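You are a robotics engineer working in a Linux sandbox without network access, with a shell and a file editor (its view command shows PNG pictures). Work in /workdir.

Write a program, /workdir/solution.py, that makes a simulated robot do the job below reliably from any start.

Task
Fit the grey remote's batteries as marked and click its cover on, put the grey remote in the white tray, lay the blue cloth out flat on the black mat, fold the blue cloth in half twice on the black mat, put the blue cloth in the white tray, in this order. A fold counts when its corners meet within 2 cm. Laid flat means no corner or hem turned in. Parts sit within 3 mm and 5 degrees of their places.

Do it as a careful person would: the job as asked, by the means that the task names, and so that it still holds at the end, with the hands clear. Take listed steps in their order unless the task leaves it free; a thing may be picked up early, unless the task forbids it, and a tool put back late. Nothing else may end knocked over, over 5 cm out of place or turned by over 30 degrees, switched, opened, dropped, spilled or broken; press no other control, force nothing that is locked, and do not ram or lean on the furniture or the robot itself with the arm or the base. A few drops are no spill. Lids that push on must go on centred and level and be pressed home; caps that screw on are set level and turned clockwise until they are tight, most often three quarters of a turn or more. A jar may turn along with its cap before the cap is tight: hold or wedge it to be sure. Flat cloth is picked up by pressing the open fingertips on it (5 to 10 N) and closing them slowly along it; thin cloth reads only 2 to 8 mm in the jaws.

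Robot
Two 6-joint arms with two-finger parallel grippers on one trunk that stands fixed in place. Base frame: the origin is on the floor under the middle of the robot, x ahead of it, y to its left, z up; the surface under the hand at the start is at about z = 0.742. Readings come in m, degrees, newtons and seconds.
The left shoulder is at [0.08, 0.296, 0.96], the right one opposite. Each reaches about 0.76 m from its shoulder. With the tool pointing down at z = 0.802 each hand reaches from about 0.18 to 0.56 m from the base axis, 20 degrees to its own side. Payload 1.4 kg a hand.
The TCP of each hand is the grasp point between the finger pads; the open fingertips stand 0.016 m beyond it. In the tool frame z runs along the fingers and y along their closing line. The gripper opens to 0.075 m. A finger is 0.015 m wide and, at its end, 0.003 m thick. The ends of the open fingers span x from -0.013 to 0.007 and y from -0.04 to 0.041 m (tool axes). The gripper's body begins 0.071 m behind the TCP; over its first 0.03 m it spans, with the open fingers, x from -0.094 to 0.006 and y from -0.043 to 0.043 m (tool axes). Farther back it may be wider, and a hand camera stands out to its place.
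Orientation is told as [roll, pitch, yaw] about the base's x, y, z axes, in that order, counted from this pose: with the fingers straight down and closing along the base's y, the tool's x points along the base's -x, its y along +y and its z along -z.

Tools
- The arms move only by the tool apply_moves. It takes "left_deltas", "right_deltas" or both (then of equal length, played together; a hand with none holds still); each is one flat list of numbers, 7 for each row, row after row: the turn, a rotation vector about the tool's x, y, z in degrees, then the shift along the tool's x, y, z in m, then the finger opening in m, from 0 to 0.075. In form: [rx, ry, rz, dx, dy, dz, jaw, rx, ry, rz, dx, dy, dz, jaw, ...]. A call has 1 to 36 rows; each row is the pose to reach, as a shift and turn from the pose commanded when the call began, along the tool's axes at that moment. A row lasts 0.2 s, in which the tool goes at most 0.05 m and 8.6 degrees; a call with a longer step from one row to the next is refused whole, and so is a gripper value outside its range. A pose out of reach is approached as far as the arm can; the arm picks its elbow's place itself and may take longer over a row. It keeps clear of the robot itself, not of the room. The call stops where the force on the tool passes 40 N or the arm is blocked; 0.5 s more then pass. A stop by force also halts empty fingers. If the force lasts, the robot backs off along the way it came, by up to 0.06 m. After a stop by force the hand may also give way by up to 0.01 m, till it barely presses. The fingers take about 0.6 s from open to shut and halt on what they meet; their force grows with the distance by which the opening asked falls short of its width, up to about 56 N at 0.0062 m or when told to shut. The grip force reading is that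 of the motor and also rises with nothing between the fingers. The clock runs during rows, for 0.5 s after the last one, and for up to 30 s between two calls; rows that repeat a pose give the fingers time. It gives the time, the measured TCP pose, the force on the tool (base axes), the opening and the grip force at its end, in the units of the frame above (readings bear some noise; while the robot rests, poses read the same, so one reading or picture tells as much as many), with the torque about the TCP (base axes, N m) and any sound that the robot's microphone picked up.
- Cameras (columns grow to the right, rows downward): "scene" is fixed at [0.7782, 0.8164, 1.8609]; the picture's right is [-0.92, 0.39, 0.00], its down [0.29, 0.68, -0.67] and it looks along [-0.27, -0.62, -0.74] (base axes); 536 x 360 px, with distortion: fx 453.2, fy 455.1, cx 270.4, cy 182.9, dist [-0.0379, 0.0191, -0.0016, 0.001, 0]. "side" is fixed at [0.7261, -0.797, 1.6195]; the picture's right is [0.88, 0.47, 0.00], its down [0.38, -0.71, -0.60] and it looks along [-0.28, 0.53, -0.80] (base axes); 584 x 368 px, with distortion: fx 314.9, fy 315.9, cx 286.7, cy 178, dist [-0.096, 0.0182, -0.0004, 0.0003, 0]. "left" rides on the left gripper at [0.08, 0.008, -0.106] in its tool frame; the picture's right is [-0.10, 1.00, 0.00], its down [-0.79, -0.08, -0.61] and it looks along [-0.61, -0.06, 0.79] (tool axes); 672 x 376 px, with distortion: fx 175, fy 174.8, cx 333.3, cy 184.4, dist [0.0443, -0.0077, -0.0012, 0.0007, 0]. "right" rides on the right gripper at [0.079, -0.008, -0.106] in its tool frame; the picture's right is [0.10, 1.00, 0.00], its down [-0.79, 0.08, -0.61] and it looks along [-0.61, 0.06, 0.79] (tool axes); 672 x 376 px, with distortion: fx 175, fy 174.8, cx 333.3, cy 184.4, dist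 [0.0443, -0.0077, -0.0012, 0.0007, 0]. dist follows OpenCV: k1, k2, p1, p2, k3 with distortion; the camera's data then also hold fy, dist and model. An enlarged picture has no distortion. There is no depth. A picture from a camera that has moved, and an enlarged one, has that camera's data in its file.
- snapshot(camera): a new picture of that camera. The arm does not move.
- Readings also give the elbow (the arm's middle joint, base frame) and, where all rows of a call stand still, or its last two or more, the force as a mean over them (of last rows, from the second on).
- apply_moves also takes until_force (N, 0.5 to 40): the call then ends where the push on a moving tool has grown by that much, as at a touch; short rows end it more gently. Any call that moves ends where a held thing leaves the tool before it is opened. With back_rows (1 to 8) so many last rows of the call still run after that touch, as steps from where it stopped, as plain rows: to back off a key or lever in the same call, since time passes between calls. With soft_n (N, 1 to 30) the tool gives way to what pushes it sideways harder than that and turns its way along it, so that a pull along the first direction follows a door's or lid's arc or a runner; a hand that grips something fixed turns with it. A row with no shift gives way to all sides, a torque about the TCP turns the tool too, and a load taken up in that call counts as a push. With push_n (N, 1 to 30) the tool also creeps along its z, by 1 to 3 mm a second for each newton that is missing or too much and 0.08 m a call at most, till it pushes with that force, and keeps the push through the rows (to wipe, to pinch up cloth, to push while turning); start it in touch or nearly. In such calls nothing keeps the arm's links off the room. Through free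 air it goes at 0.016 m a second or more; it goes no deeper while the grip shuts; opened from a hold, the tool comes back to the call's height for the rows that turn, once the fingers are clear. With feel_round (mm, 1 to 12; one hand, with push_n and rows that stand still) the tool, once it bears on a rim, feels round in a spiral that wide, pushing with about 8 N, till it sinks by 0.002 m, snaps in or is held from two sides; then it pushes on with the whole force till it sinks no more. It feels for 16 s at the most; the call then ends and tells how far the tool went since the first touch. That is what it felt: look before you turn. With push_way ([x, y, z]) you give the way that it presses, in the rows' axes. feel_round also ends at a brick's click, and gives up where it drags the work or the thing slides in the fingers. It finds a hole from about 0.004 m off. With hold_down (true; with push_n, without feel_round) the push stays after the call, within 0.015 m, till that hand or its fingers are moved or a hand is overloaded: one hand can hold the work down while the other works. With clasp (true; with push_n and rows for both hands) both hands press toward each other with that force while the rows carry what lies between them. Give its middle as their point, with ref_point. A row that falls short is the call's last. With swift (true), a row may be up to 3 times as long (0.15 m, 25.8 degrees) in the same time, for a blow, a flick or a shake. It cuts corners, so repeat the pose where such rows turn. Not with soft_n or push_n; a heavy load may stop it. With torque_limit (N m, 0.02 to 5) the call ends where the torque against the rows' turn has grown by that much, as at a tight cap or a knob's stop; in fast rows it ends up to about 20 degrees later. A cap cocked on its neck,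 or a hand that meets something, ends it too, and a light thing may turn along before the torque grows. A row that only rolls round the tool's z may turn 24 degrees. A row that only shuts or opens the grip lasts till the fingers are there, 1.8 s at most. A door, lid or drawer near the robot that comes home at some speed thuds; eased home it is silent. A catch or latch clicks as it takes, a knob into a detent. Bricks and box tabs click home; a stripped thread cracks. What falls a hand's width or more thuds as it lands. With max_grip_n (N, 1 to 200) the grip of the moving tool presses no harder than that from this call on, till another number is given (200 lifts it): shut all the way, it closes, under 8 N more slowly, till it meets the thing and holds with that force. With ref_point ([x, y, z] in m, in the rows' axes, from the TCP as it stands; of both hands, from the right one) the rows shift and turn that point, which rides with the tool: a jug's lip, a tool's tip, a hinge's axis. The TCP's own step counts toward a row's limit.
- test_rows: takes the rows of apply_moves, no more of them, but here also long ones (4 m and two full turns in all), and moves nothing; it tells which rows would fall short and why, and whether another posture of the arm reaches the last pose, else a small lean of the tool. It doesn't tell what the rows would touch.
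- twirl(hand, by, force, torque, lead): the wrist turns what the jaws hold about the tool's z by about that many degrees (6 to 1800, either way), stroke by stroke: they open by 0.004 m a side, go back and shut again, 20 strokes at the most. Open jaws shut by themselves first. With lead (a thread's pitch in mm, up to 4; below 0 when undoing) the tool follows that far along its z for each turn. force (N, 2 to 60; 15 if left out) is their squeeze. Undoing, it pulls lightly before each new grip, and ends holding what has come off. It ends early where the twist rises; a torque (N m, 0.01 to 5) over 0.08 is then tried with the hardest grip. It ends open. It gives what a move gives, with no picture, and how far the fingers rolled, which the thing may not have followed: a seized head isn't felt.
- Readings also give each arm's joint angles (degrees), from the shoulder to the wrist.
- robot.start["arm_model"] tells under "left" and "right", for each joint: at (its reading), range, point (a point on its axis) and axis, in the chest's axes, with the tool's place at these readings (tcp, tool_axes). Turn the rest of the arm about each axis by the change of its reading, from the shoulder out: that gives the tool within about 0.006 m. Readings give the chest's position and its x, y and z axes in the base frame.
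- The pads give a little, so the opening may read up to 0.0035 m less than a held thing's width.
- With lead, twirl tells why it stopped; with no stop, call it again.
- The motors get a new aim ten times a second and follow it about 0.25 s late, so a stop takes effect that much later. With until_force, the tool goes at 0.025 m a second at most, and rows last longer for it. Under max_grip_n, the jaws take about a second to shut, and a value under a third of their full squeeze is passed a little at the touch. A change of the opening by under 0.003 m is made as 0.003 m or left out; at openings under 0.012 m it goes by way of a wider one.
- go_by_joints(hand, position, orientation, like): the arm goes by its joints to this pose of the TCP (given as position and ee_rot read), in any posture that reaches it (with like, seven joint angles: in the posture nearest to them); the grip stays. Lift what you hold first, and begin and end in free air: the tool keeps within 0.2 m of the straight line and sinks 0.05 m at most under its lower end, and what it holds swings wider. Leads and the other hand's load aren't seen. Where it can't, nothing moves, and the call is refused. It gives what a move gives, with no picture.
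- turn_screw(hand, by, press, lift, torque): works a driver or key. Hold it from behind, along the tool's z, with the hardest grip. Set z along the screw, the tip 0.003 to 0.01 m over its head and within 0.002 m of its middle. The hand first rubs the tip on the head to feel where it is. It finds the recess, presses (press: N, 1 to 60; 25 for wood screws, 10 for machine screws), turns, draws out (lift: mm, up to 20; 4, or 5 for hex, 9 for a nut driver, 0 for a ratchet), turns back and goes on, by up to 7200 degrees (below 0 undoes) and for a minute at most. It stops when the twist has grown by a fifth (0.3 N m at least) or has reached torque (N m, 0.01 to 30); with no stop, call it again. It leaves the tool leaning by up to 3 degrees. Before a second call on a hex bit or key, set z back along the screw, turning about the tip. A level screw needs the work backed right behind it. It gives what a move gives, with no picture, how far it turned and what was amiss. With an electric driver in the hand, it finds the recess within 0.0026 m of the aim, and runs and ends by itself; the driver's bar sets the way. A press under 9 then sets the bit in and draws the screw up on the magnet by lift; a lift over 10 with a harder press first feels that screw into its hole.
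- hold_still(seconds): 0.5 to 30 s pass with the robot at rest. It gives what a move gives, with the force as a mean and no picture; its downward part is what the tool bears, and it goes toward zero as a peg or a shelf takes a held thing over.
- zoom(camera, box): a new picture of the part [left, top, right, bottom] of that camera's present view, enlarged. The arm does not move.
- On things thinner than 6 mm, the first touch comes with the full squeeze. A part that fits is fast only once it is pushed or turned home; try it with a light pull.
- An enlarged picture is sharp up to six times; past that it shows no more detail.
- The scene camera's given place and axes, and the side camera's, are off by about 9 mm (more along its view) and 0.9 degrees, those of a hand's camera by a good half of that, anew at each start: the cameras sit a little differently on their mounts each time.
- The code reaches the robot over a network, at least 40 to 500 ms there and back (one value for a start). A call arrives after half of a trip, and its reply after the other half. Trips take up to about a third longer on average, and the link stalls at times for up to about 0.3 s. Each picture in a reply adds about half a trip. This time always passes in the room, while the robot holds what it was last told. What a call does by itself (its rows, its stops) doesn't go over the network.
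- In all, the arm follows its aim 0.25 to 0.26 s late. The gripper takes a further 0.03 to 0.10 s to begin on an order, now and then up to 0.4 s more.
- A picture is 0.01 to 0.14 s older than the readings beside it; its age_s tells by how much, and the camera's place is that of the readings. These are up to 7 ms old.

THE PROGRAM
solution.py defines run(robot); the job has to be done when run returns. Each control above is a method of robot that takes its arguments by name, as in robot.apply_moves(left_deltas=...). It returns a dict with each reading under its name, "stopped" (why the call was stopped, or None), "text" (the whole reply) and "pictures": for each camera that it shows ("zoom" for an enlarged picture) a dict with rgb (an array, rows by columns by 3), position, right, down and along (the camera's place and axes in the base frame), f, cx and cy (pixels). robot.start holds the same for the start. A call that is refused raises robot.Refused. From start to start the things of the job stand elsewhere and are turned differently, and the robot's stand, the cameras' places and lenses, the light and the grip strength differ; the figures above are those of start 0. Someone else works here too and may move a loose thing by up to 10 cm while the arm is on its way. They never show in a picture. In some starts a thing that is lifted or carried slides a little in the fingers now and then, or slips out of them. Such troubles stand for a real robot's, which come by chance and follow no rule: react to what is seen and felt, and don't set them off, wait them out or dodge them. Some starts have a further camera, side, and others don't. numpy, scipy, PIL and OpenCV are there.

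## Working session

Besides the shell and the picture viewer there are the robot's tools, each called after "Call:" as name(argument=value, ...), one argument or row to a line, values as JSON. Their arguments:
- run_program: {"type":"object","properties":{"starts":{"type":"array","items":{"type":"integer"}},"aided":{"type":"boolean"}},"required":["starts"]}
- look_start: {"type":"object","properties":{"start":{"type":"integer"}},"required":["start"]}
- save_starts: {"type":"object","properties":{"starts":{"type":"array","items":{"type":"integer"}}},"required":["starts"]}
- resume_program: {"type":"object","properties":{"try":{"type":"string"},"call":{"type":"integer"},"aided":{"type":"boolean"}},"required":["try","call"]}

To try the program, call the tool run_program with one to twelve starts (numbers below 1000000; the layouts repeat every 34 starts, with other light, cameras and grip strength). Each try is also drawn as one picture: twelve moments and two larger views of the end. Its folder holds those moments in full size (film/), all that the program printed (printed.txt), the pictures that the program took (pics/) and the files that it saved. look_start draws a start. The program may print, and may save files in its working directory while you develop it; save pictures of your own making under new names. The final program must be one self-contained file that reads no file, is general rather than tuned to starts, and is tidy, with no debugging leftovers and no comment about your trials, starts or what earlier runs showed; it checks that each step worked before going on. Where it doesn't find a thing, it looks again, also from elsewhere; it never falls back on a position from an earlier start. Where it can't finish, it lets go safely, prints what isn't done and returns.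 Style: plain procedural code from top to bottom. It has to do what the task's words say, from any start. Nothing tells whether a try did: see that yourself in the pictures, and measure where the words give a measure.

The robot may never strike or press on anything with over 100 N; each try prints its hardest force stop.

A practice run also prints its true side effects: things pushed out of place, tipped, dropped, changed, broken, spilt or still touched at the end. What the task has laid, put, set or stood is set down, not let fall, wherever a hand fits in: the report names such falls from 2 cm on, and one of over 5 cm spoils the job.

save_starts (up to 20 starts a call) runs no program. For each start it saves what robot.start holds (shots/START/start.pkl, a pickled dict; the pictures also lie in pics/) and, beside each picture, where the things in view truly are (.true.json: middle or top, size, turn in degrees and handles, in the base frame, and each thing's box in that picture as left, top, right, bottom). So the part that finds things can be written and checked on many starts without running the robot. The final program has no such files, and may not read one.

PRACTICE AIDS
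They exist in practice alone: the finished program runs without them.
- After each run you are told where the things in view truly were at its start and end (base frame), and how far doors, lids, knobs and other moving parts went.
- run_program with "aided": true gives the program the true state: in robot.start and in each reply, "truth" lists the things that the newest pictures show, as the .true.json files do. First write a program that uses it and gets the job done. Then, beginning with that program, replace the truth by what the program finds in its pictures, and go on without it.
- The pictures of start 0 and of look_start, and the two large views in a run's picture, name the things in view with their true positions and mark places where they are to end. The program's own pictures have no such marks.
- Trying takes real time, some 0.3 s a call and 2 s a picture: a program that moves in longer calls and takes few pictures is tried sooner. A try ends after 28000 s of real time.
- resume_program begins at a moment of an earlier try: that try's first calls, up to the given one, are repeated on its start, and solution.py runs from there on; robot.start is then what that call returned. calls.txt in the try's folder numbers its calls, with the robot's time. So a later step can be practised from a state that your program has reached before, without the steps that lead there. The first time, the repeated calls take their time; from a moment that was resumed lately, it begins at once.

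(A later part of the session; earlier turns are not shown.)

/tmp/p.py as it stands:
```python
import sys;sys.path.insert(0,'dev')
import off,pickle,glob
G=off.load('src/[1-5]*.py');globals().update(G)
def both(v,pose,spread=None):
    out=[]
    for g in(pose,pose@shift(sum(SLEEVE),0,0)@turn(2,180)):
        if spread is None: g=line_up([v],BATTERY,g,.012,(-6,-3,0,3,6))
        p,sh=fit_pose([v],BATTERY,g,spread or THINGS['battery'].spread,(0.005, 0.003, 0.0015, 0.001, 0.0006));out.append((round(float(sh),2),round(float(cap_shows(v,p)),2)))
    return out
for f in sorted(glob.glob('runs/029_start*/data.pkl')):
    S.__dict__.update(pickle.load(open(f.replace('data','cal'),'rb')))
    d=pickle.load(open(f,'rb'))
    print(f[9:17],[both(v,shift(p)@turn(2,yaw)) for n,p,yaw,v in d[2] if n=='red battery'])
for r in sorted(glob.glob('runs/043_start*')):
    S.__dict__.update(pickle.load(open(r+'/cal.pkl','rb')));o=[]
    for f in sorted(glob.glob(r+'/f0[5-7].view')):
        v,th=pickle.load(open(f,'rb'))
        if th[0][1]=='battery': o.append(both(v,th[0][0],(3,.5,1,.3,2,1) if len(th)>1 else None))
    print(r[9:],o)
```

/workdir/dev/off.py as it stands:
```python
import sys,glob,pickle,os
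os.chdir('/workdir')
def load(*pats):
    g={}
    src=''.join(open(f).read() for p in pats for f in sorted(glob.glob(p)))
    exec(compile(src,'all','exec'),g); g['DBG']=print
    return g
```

```bash
cd /workdir; wc -l src/*.py; cat dev/p.py; cat dev/x.py
```

```text
   249 src/10_arm.py
   252 src/20_motion.py
   313 src/30_camera.py
   236 src/40_parts.py
   622 src/50_remote.py
   181 src/60_see.py
   293 src/70_hold.py
   202 src/75_spread.py
   170 src/80_cloth.py
    58 src/90_run.py
  2576 total
P=SimpleNamespace(d2=.035,o2=.04,k2=.010,x2=.002,apart=.01,n=18)
if 'start' in os.getcwd():
    _k=start_number()
    P.roll=(0,20,40)[_k%3];P.H=(.06,.12,.24)[(_k+_k//3)%3]
@guard
def run(robot):
    bench(robot,'107');PEEK[0]=True;S.laid_toward=-1
    for times,f in enumerate((fold_once,fold_again,stow_cloth)):
        cloth=survey();tc('now');save_state('f%d'%times)
        if not is_folded(cloth,times): DBG('not folded');break
        f(cloth)
```

```bash
cd /workdir; cat src/70_hold.py
```

```text
# ---------------------------------------------------------------- handling the cloth

OUTSIDE = 0.009  # to scoop up a hem, one fingertip comes down this far outside it and the other on the cloth
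LAYER = 0.0026  # the height that each further layer adds under a fingertip
LENGTH = 0.285  # the cloth hangs this far down from two hands that hold its hem


def tips_of(pose):
    return carry(pose, [0, 0, TIP])


def swung(pose, tilt):
    """A pose turned about its fingertips, so that they point along `tilt` by as many degrees more as it is long."""
    return shift(tips_of(pose)) @ twist(np.cross(tilt, Z)) @ shift(-tips_of(pose)) @ pose


def reaching(hand, pose, margin=2):
    """A pose swung outward as far as the arm's reach demands."""
    out = unit(at_height(tips_of(pose) - SHOULDER[hand], 0))
    enough = next((lean for lean in range(0, 121, 8) if room(hand, swung(pose, lean * out)) > margin), 0)
    options = (swung(pose, lean * out) for lean in range(max(enough - 7, 0), enough + 1))
    return next((option for option in options if room(hand, option) > margin), pose)


def leaning(hand, point, yaw, tilt=np.zeros(3)):
    """The pose with the fingertips at a point, as near to this yaw and tilt as the arm can."""
    azimuth = heading(point - SHOULDER[hand])
    return reaching(hand, swung(by_tips(tool(point, azimuth + np.clip(wrap(yaw - azimuth), -100, 100))), tilt), 5)


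def arms_apart(poses):
    return apart(*(np.vstack(balls(hand, joints_for(hand, pose))) for hand, pose in poses.items()))


def pinch_pose(hand, point, yaw):
    """The most upright pose of this yaw with both fingertips on the table about a point; None if there is none."""
    if abs(wrap(yaw - heading(point - SHOULDER[hand]))) < 110:
        for lean in sorted(range(-20, 55, 5), key=abs):
            pose = by_tips(tool(at_height(point, MAT_Z) + 0.007 * abs(np.sin(np.radians(lean))) * (Z + way(yaw)), yaw, lean))
            if reachable(hand, pose, 5):
                return pose
    return None


def scoop_at(corner, yaw, depth=0.031, opening=0.04, layers=1):
    """A way to take a corner: the fingers close along `inward`, on a line that passes `depth` behind its tip."""
    inward = way(yaw + 90) * np.copysign(1, way(yaw + 90) @ corner.inward)
    return SimpleNamespace(tip=corner.tip, behind=corner.inward, yaw=yaw, inward=inward, depth=depth, opening=opening, layers=layers)


def scoop_pose(hand, points, scoop):
    through = scoop.tip + scoop.depth * scoop.behind
    ahead, aside = (points - through) @ scoop.inward, (points - through) @ way(scoop.yaw)
    hem = ahead[(np.abs(aside) < 0.009) & (ahead > -scoop.depth - 0.015)].min(initial=0)
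    return pinch_pose(hand, through + (hem - OUTSIDE + scoop.opening / 2) * scoop.inward, scoop.yaw)


def check_holds(done):
    if min(gap(hand) for hand in S.holds) < 0.0008:
        raise Failed("the cloth slipped out of the fingers")
    if not done:
        raise Failed("an arm was stopped while it led the cloth")


def nip(hand, pose, opening, inward=np.zeros(3), layers=1):
    """Press the open fingertips on the table, close them slowly along it and lift what they have caught a little.

    The finger on the side `inward` pins the layers where it is, and the hand rolls so that the other one stays down
    on the table and takes them all along. Returns where the fingertips met, or None if they are empty."""
    def closed_to(jaw, up=0.0):
        roll = np.degrees(np.arctan(LAYER * (layers - 1) / max(jaw + 0.003, 0.025)))
        return reaching(hand, shift(inward * (opening - jaw) / 2 + up * Z) @ swung(pose, roll * inward))

    glide(hand, closed_to(opening, 0.06), opening)
    go(hand, closed_to(opening, 0.012), step=0.012, pause=1)
    settle(hand, closed_to(opening, 0.012), 0.002, 2, 0.004)
    if np.linalg.norm((tips_of(now(hand)) - tips_of(pose))[:2]) > 0.012:
        raise Failed(f"the {hand} hand cannot get at the cloth")
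    go(hand, closed_to(opening, -0.003), step=0.005, pause=1); peek(hand)
    press(hand, 8)
    start, bias = S.link[hand].copy(), 4.5; drifts = []
    origin = place(now(hand)) - place(closed_to(opening))
    for jaw in (*np.arange(opening - 0.006, 0.011, -0.006), 0.004, 0):
        push = bearing(hand, start, bias * inward - 8 * Z) - joints_for(hand, closed_to(opening))
        play({hand: [joints_for(hand, closed_to(jaw)) + push]}, {hand: jaw}, max_grip_n=200)
        drift = (place(now(hand)) - origin - place(closed_to(gap(hand)))) @ inward; drifts.append(round(drift * 1000, 1))
        bias = np.clip(4.5 - 600 * drift, 2, 8)
    grip(hand, 0, max_grip_n=45); off = (place(now(hand)) - place(closed_to(0))) * 1000
    met = tips_of(now(hand))
    press(hand, 0)
    go(hand, closed_to(0, 0.012), step=0.006)
    resync(hand); peek(hand); DBG('  nip', hand, opening, 'gap', gap(hand), 'in %.0f up %.0f' % (off @ inward, off[2]), drifts)
    return met if gap(hand) > 0.0008 else None


def above(hand, pose, subject, height=0.075):
    """A pose above a pinch from which the camera also sees the point `subject`."""
    backward = unit(at_height(pose[:3, 0], 0))
    return reaching(hand, shift(height * Z + max((subject - tips_of(pose)) @ backward - 0.012, 0) * backward) @ pose)


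def look_at_corner(hand, pose, tip, inward, leeway, reach=0.05, jaw=None):
    """Look closely at a corner from above a pose. Returns its tip and the cloth's points about it."""
    rise(hand, MAT_Z + 0.07)
    travel(hand, above(hand, pose, tip), jaw, pause=1)
    points = blue_near(hand, tip, reach)
    found = tip_of(points[np.linalg.norm(points - tip, axis=1) < 0.05], tip, inward); PEEK[0] and mark(LAST[0], [tip, found])
    if np.linalg.norm(found - tip) > leeway:
        raise Failed("the cloth has moved")
    return found, points


def take(hand, cloth, scoop, leeway=0.035):
    """Scoop up a corner, after a close look at where it lies by now. Returns how wide a hem the fingers hold."""
    points = cloth.points
    for _ in range(3):
        pose = scoop_pose(hand, points, scoop)
        if pose is None:
            break
        scoop.tip, points = look_at_corner(hand, pose, scoop.tip, scoop.behind, leeway, 0.04 + scoop.depth, scoop.opening)
        pose = scoop_pose(hand, points, scoop)
        met = None if pose is None else nip(hand, pose, scoop.opening, scoop.inward, scoop.layers)
        if met is not None:
            S.holds.append(hand)
            return (met - tips_of(pose)) @ scoop.inward + scoop.opening / 2 - OUTSIDE
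        scoop.opening, scoop.depth, leeway = min(scoop.opening + 0.01, OPEN), scoop.depth + 0.004, 0.04
    raise Failed("the cloth could not be pinched")


def station(point, height, facing, span=0.0, roll=0.0):
    """Where the cloth is held up: across the way `facing`, with the hands `span` apart and their tips swung that way by `roll`."""
    return np.r_[at_height(point, MAT_Z + height), facing, span, roll]


def hold_poses(row, hands):
    """The poses of the holding hands at a station. Two hands lean away from each other when they are close."""
    middle, facing, span, roll = row[:3], *row[3:]
    poses = {}
    for hand in hands:
        across = SIDE[hand] * way(facing + 90) * (len(hands) - 1)
        yaw = facing + 90 * SIDE[hand] * (1 if len(hands) == 1 else -1)
        for less in np.arange(roll, -1, -4):
            poses[hand] = leaning(hand, middle + across * span / 2, yaw, less * way(facing) - across * np.interp(span, (0.12, 0.27), (42, 0)))
            if reachable(hand, poses[hand], clear=0.019):
                break
    return poses


def start_leading(height, least_x=0.0):
    """Bring the holding hands into their carrying attitudes, at a height above where they stand."""
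    tips = np.array([fingertips(hand) for hand in HANDS if hand in S.holds])
    facing = heading(tips[0] - tips[-1]) - 90 if len(tips) > 1 else heading(aim(S.holds[0])[:3, 1]) - 90 - 90 * SIDE[S.holds[0]]
    S.station = station(np.maximum(tips.mean(0), [least_x, -1, 0]), height, wrap(facing), 0.95 * np.linalg.norm(tips[0] - tips[-1]))
    done = follow(together({hand: swing(hand, pose, step=0.02) for hand, pose in hold_poses(S.station, S.holds).items()}))
    check_holds(done)


def lead(*stations, step=0.025, pause=0):
    """Lead the held cloth through stations."""
    paths, start = {hand: [] for hand in S.holds}, S.station
    for goal in stations:
        goal = np.r_[goal[:3], start[3] + wrap(goal[3] - start[3]), goal[4:]]
        count = int(np.linalg.norm((goal - start) * [1, 1, 1, 0.004, 1, 0.002]) / step) + 1
        for row in np.linspace(start, goal, count + 1)[1:]:
            for hand, pose in hold_poses(row, S.holds).items():
                paths[hand] += track(hand, [pose])
        start = goal
    S.station = start
    check_holds(follow(paths, pause=pause))


def measured_span():
    return np.linalg.norm(tips_of(now("left")) - tips_of(now("right")))


def stretch():
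    """Draw the hands apart till the cloth holds them back, and return the span at which it is just taut."""
    for span in np.arange(S.station[4] + 0.015, 0.43, 0.018):
        lead(np.r_[S.station[:4], span, 0], pause=1)
        if measured_span() < span - 0.012:
            break
    DBG('   span', round(measured_span(), 3))
    return measured_span() - 0.004


def let_go(backward=1):
    """Open the fingers a little and draw them off, away from the cloth, so that the hem unrolls."""
    back = -backward * way(S.station[3])
    ways = [hold_poses(np.r_[S.station[:3] + far * back + up * Z, S.station[3:5], part * S.station[5]], S.holds)
            for far, up, part in ((0.015, 0.012, 1), (0.02, 0.06, 0.5))]
    hands, S.holds = S.holds, []
    play({hand: [S.command[hand]] * 2 for hand in hands}, {hand: max(gap(hand) + 0.012, 0.016) for hand in hands})
    follow(together({hand: swing(hand, *(poses[hand] for poses in ways), step=0.012) for hand in hands}))


def give_up_holds():
    """After a mishap: lower what is still held onto the mat, let go and lift the hands clear."""
    S.holds = [hand for hand in S.holds if gap(hand) > 0.0008]
    try:
        height = max([fingertips(hand)[2] - MAT_Z for hand in S.holds], default=0)
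        if height > 0.04:
            for hand in set(HANDS) - set(S.holds):
                rise(hand, 0.9)
                park(hand)
            start_leading(height)
            lead(station(work_middle(), height, *S.station[3:5]), station(work_middle(), 0.03, *S.station[3:5]))
    except Failed as trouble:
        print(trouble)
    S.holds = []
    play({hand: [S.command[hand]] * 2 for hand in HANDS}, {hand: 0.04 for hand in HANDS})
    for hand in sorted(HANDS, key=lambda hand: -fingertips(hand)[2]):
        rise(hand, 0.8)


def splay(hand, pose):
    """Flatten the ridge that a pinch has left: press on either side of it and open the fingers."""
    glide_or_fail(hand, shift(0, 0, 0.05) @ pose, shift(0, 0, 0.015) @ pose, jaw=0.03, step=0.012, pause=1)
    glide_or_fail(hand, pose, step=0.005, pause=1)
    press(hand, 7)
    play({hand: [S.command[hand]] * 10}, {hand: np.linspace(0.03, OPEN, 10)})
    unpin(hand)


def slanted(hand, point, height, lean=45):
    """A pose in which the hand leans back toward its shoulder, out of the other one's way."""
    out = heading(point - SHOULDER[hand])
    return leaning(hand, at_height(point, MAT_Z + height), out, lean * way(out))


def glide_or_fail(hand, *poses, **options):
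    if not go(hand, *poses, **options):
        raise Failed(f"the {hand} hand was stopped on the cloth")


def pin(hand, point):
    """Hold the cloth down with the closed fingertips."""
    rise(hand, MAT_Z + 0.06)
    glide(hand, slanted(hand, point, 0.06), 0)
    glide_or_fail(hand, slanted(hand, point, 0.001), step=0.008, pause=1)
    if not press(hand, 10):
        press(hand, 7)


def unpin(hand, height=0.08):
    press(hand, 0)
    rise(hand, MAT_Z + height)


def stroking(hand, point, along, depth=0.003):
    """The pose in which the closed fingertips bear lightly on a point, broadside to the way `along`."""
    azimuth = heading(point - SHOULDER[hand])
    return leaning(hand, at_height(point, MAT_Z - depth), azimuth + wrap(heading(along) + 90 - azimuth, 180))


def touch_down(hand, pose):
    glide(hand, reaching(hand, shift(0, 0, 0.045) @ pose), 0)
    glide_or_fail(hand, shift(0, 0, 0.017) @ pose, step=0.012)
    glide_or_fail(hand, pose, step=0.005, pause=1)


def stroke(hand, start, end):
    """Draw the closed fingertips over the cloth, from one pose on the mat to another."""
    touch_down(hand, start)
    glide_or_fail(hand, end, step=0.007)
    glide_or_fail(hand, shift(0, 0, 0.012) @ end, step=0.003)
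    rise(hand, MAT_Z + 0.05)


def slide_top(hand, point, by):
    """Take the uppermost layer along under the closed fingertips."""
    touch_down(hand, stroking(hand, point, by, 0.007))
    goal = tips_of(now(hand)) + by
    for _ in range(3):
        rest_of_way = at_height(goal - tips_of(now(hand)), 0)
        if np.linalg.norm(rest_of_way) < 0.0015:
            break
        glide_or_fail(hand, shift(rest_of_way) @ aim(hand), step=0.003, pause=1)
    DBG('  slid', hand, np.round(by[:2] * 1000), 'rest', np.round((goal - tips_of(now(hand)))[:2] * 1000))
    unpin(hand, 0.05); tc('slid')


def see_top(hand, corner, ways):
    """Look at a corner whose hems run the two `ways`, the first away from the robot.

    Returns where its outermost edges meet, and how far inside them the uppermost layer's tip lies."""
    rise(hand, MAT_Z + 0.05)
    glide(hand, leaning(hand, at_height(corner + 0.05 * ways[0], MAT_Z + 0.05), heading(ways[0])), OPEN, pause=2)
    view = look_closely(hand, square(corner + 0.018 * ways.sum(0), 0.045))
    corner = sum(edge_near(view, corner + 0.03 * along, inward) - 0.03 * along for inward, along in (ways, ways[::-1])) - corner
    tip = top_tip(view, corner, ways); keep_top(view, corner, ways, tip)
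    return corner, np.zeros(2) if tip is None else ways @ (tip - corner)
```

```bash
cd /workdir; cat src/80_cloth.py; cat src/90_run.py
```

```text
# ---------------------------------------------------------------- folding and stowing the cloth

def near_corners(cloth):
    """The cloth's near left and near right corner, and the way across the edge between them, into the cloth."""
    left, right = four_corners(cloth)[1][:2]
    inward = np.cross(Z, unit(right - left))
    return [SimpleNamespace(tip=tip, inward=unit(inward + unit(other - tip))) for tip, other in ((left, right), (right, left))], inward


def pinch_midline(hand, near, far, facing):
    """Pinch up a ridge at the middle of a side hem. What the hem lacks in length lies in wrinkles at the end that was laid last."""
    ahead, inward = way(facing), way(facing - 90 * SIDE[hand])
    travel(hand, leaning(hand, at_height((near + far) / 2, MAT_Z + 0.075), heading(inward)), OPEN, pause=2)
    view = look(hand)
    near, far = edge_near(view, near + 0.03 * inward, ahead), edge_near(view, far + 0.03 * inward, -ahead)
    lacking = max(CLOTH - np.linalg.norm(far - near), 0)
    middle = edge_near(view, (near + far) / 2 - 0.03 * inward - 0.4 * lacking * S.laid_toward * ahead, inward); mark(view, [near, far, middle]); DBG('  lacking', round(lacking * 1000), S.laid_toward)
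    pose = pinch_pose(hand, middle + 0.013 * inward, heading(inward))
    if pose is None or nip(hand, pose, 0.04) is None:
        raise Failed("the cloth could not be pinched")
    S.holds.append(hand)


def fold_once(cloth):
    """Lift the cloth by its midline, so that it hangs doubled, and lay it down with the hems trailing toward the robot."""
    corners = flaws(cloth)[0]
    facing = heading(corners[0] + corners[3] - corners[1] - corners[2]) - 90
    pinch_midline("left", corners[0], corners[3], facing)
    pinch_midline("right", corners[1], corners[2], facing); tc('taken')
    left, right = (fingertips(hand) for hand in HANDS)
    span = np.linalg.norm(left - right)
    S.station = station((left + right) / 2, 0.012, heading(left - right) - 90, span)
    hems = work_middle()
    hems[0] = max(S.mat[0, 3] - 0.17, 0.335)
    lead(S.station + [0, 0, 0.16, 0, 0, 0], station(hems - 0.045 * X, 0.17, 0, span), step=0.018, pause=2); tc('hung')
    lead(*(station(hems + along * X, height, 0, span) for along, height in
           ((-0.045, 0.148), (-0.015, 0.118), (0.03, 0.11), (0.08, 0.08), (0.12, 0.03), (0.135, 0.01))), step=0.014, pause=1); tc('placed')
    let_go(-1); tc('off')
    cloth = survey(); scene(cloth.middle)
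    if is_rectangle(cloth, CLOTH, CLOTH / 2, 0.045):
        square_up(cloth)


def square_up(cloth):
    """Slide the upper corners of the once folded cloth till they lie just inside the lower ones."""
    corners = flaws(cloth)[0]
    facing = heading(corners[0] - corners[1]) - 90
    for hand, corner, fold in (("right", corners[1], corners[2]), ("left", corners[0], corners[3])):
        ways = np.array([way(facing), way(facing - 90 * SIDE[hand])])
        wanted = np.array([0.003, 0.005 if hand == "left" else 0.002])
        for rounds in range(4):
            corner, inset = see_top(hand, corner, ways)
            overhang = np.array([max(2 * (fold - corner) @ ways[0] - CLOTH, 0), 0])
            miss = np.where(inset < 0.002, -overhang - wanted - 0.002 * (rounds == 0), inset - wanted); DBG('  miss', hand, np.round(inset * 1000), np.round(miss * 1000))
            if np.abs(miss).max() < 0.004 or rounds == 3:
                break
            slide_top(hand, corner + (np.maximum(inset, 0) + np.where(miss < 0, 0.045, 0.024)) @ ways, -miss @ ways)
        rise(hand, MAT_Z + 0.09)


def left_behind(point, half):
    """Whether a layer still lies about a point from which the right hand has lifted the cloth."""
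    steps = np.linspace(-half, half, 11)
    grid = point + box_corners(steps, steps, [0])
    views = [look_closely(name, square(point, 0.05)) for name in (*S.fixed, "right")]; mark(views[-1], [point])
    maps = blue_maps(views, grid); DBG('  behind', np.round((maps > BLUE).mean(1), 2), np.round(np.isfinite(maps).mean(1), 2)); tc('lifted')
    return (~(maps < BLUE).any(0) & (maps > BLUE).any(0)).mean() > 0.3


def fold_again(cloth):
    """Scoop up both layers by the near left corner and turn the left half over like a page."""
    (left, right), inward = near_corners(cloth)
    park("left")
    target, _ = look_at_corner("right", leaning("right", right.tip + 0.025 * inward, heading(inward)), right.tip, right.inward, 0.02)
    scoop = scoop_at(left, heading(inward), P.d2, P.o2, 2)
    hem = take("right", cloth, scoop, 0.02); tc('taken')
    across = np.cross(inward, Z)
    start, facing = fingertips("right"), heading(-across)

    def spot(ahead, back):
        return target + ahead * inward - back * across

    end = spot((start - scoop.tip) @ inward + P.x2, hem + P.k2); DBG('  hem', round(hem, 3), 'left', np.round(scoop.tip * 1000), 'right', np.round(target * 1000), 'end', np.round(end * 1000))
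    S.station = station(start, 0.012, facing)
    arc = [station(start + (end - start) * (1 - np.cos(np.radians(angle))) / 2, 0.014 + 0.1 * np.sin(np.radians(angle)), facing, 0,
                   np.interp(angle, (0, 80, 130, 180), (0, 80, 80, 52))) for angle in np.linspace(0, 180, 15)]
    lead(*arc[1:6], step=0.02, pause=1)
    if left_behind(scoop.tip + 0.025 * left.inward, 0.015):
        lead(*arc[4::-1], step=0.02)
        let_go(); tc('back')
        raise Failed("a layer stayed behind")
    lead(*arc[6:], step=0.02, pause=1); tc('placed'); scene(spot(.07, .07), .12)

    # The flap's far end lags behind, so the left hand sweeps it over, and then holds the flap while the right one lets go.
    sweep = [slanted("left", spot(*at), height, 40) for *at, height in
             ((0.06, 0.16, 0.1), (0.06, 0.16, 0.04), *np.linspace((0.075, 0.12, 0.018), (0.145, 0.01, 0.018), 9))]
    DBG('  apart', [round(arms_apart({'left': p, 'right': aim('right')}) * 1000) for p in sweep], [round(room('left', p)) for p in sweep])
    sweep = list(takewhile(lambda pose: arms_apart({"left": pose, "right": aim("right")}) > P.apart, sweep))
    if len(sweep) < 3:
        raise Failed("the left hand cannot get at the flap")
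    travel("left", sweep[0], 0.04)
    go("left", *sweep[1:], step=0.015); tc('swept'); scene(spot(.07, .07), .12)
    anchor = spot(0.055, 0.115)
    pin("left", anchor); tc('pinned')
    let_go(); tc('off'); scene(spot(.07, .07), .12)
    for ahead in (0.035, 0.14, 0.008):
        out = unit(spot(ahead, 0) - anchor)
        stroke("right", *(hold_poses(station(point, -0.002, facing, 0, 35), ["right"])["right"]
                          for point in (anchor + 0.062 * out, spot(ahead, 0) + 0.02 * out))); tc('stroked'); scene(spot(.07, .07), .12)
    unpin("left")
    park("left")
    ways = np.array([inward, -across])
    for rounds in range(3):
        outer, inset = see_top("right", target, ways)
        miss = np.dot(ways, outer - target) + inset - 0.004; DBG('  miss', np.round(inset * 1000), np.round(miss * 1000))
        if np.abs(miss).max() < 0.005 or rounds == 2:
            break
        slide_top("right", target + (np.maximum(miss, 0) + 0.028) @ ways, -miss @ ways)


def astride(points, tip, inward):
    """The point farthest behind a corner's tip about which the open fingers come down on either side of the cloth."""
    across = np.cross(Z, inward)
    for depth in np.arange(0.034, 0.013, -0.002):
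        lane = (points[np.abs((points - tip) @ inward - depth) < 0.008] - tip) @ across
        if len(lane) and np.ptp(lane) < OPEN - 0.008:
            return tip + depth * inward + (lane.min() + lane.max()) / 2 * across
    raise Failed("the corners do not lie together")


def stow_cloth(cloth):
    """Pinch the folded cloth's four corners all at once, hang it up by them and lay it into the tray beside the remote."""
    def held(point, height, lean=0):
        return leaning("right", at_height(point, MAT_Z + height), diagonal, lean * way(diagonal))

    scene(cloth.middle, .12); park("left")
    (_, corner), inward = near_corners(cloth)
    diagonal = heading(corner.inward)
    tip, points = look_at_corner("right", held(corner.tip + 0.024 * corner.inward, 0), corner.tip, corner.inward, 0.02, 0.07, OPEN)
    pose = pinch_pose("right", astride(points, tip, corner.inward), diagonal)
    if pose is None or nip("right", pose, OPEN) is None:
        raise Failed("the folded cloth could not be pinched")
    S.holds = ["right"]
    start = fingertips("right"); tc('taken')
    depth = (start - tip) @ corner.inward; DBG('  depth', round(depth * 1000))
    check_holds(go("right", held(start + 0.02 * corner.inward, 0.05), held(start + 0.045 * corner.inward, 0.09), step=0.015, pause=1))
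    if left_behind(tip + 0.018 * corner.inward, 0.008):
        check_holds(go("right", held(start + 0.02 * corner.inward, 0.05), held(start, 0.012), step=0.012, pause=1))
        raise Failed("a layer stayed behind")
    check_holds(go("right", held(cloth.middle, 0.24), step=0.02)); scene(at_height(cloth.middle, .87))
    length = CLOTH / np.sqrt(2) - depth
    for _ in range(3):
        tray = S.place["tray"]
        diagonal = 45 + wrap(yaw_of(tray), 180)
        end = carry(tray, [-0.033 * np.sign(carry(inv(tray), place(S.place["remote"]))[0]), 0, 0]) - (length - depth) / 2 * way(diagonal) + 0.006 * Y
        check_holds(follow({"right": swing("right", held(end + length * way(diagonal), 0.24))}, pause=2))
        if not tray_has_moved():
            break
    check_holds(go("right", held(end + length * way(diagonal), length + 0.01), held(end + 0.04 * way(diagonal), 0.075, 15),
                   held(end, 0.014), step=0.012, pause=1)); tc('placed')
    S.holds = []
    grip("right", 0.03, pause=2)
    glide_or_fail("right", held(end, 0.06), step=0.012); tc('off')
    splay("right", held(end + 0.026 * way(diagonal), -0.001)); tc('splayed')
    overlook_tray(S.place["tray"]); scene(end + .08 * way(diagonal), .14)
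    cloth = footprint(look_over(-1)); DBG('  in tray', cloth and np.round(np.abs(carry(inv(S.place["tray"]), cloth.rim)[:, :2]).max(0) * 1000), cloth and round(cloth.area, 2))
    if cloth is None or (np.abs(carry(inv(S.place["tray"]), cloth.rim)[:, :2]) > np.add(THINGS["tray"].half, 0.004)).any():
        raise Failed("the cloth does not lie in the tray")


# ---------------------------------------------------------------- the job

def do_cloth():
    """Spread, fold and stow the cloth. Its outline tells after each move how far the job has really come."""
    S.slack, S.dice, S.wary, S.laid_toward = 0.009, np.random.default_rng(0), 0, 0
    forget_spreading()
    folds, repeats, upset = -1, 0, False
    for _ in range(P.n):
        try:
            if upset:
                upset = False
                give_up_holds()
            cloth, before = survey(), folds; tc('  now')
            folds = next((times for times in (folds + 1, folds) if 0 <= times <= 2 and is_folded(cloth, times)), -1)
            repeats = repeats + 1 if folds == before >= 0 else 0
            PEEK[0] = folds >= 0; folds != before and save_state('fold%d_%d' % (folds, S.robot.calls))
            if folds < 0 or repeats > 2:
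                folds = -1
                spread_further(cloth)
            else:
                forget_spreading()
                (fold_once, fold_again, stow_cloth)[folds](cloth)
                if folds == 2:
                    return
        except MISHAPS as trouble:
            print(f"{trouble}; trying again"); DBG('MISHAP', trouble if isinstance(trouble, Failed) else traceback.format_exc())
            upset = True
    raise Failed("too many mishaps")


def look_round():
    get_bearings(); save_state('cal')
    S.table = table_cells(look_over())


def run(robot):
    begin(robot)
    S.place, S.marks, S.aside, S.filled, S.fallen, S.load, S.holds = {}, {}, {}, [], set(), None, []
    to_do = ["fit the batteries", "click the cover on", "put the remote in the tray", "spread, fold and stow the cloth"]
    try:
        attempt(look_round)
        attempt(read_slots)
        for slot in (1, -1):
            attempt(fit_part, "battery", slot)
        to_do.pop(0)
        attempt(fit_part, "cover", 0)
        to_do.pop(0)
        attempt(stow_remote); PEEK[0] = False; save_state('stowed')
        to_do.pop(0)
        do_cloth(); save_state('end')
        print("done")
    except MISHAPS as trouble:
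        print(f"{trouble}; not done: {', '.join(to_do)}"); DBG('GIVING UP', traceback.format_exc())
        for let_go_safely in (recover, give_up_holds):
            try:
                let_go_safely()
            except MISHAPS as trouble:
                print(trouble)
```

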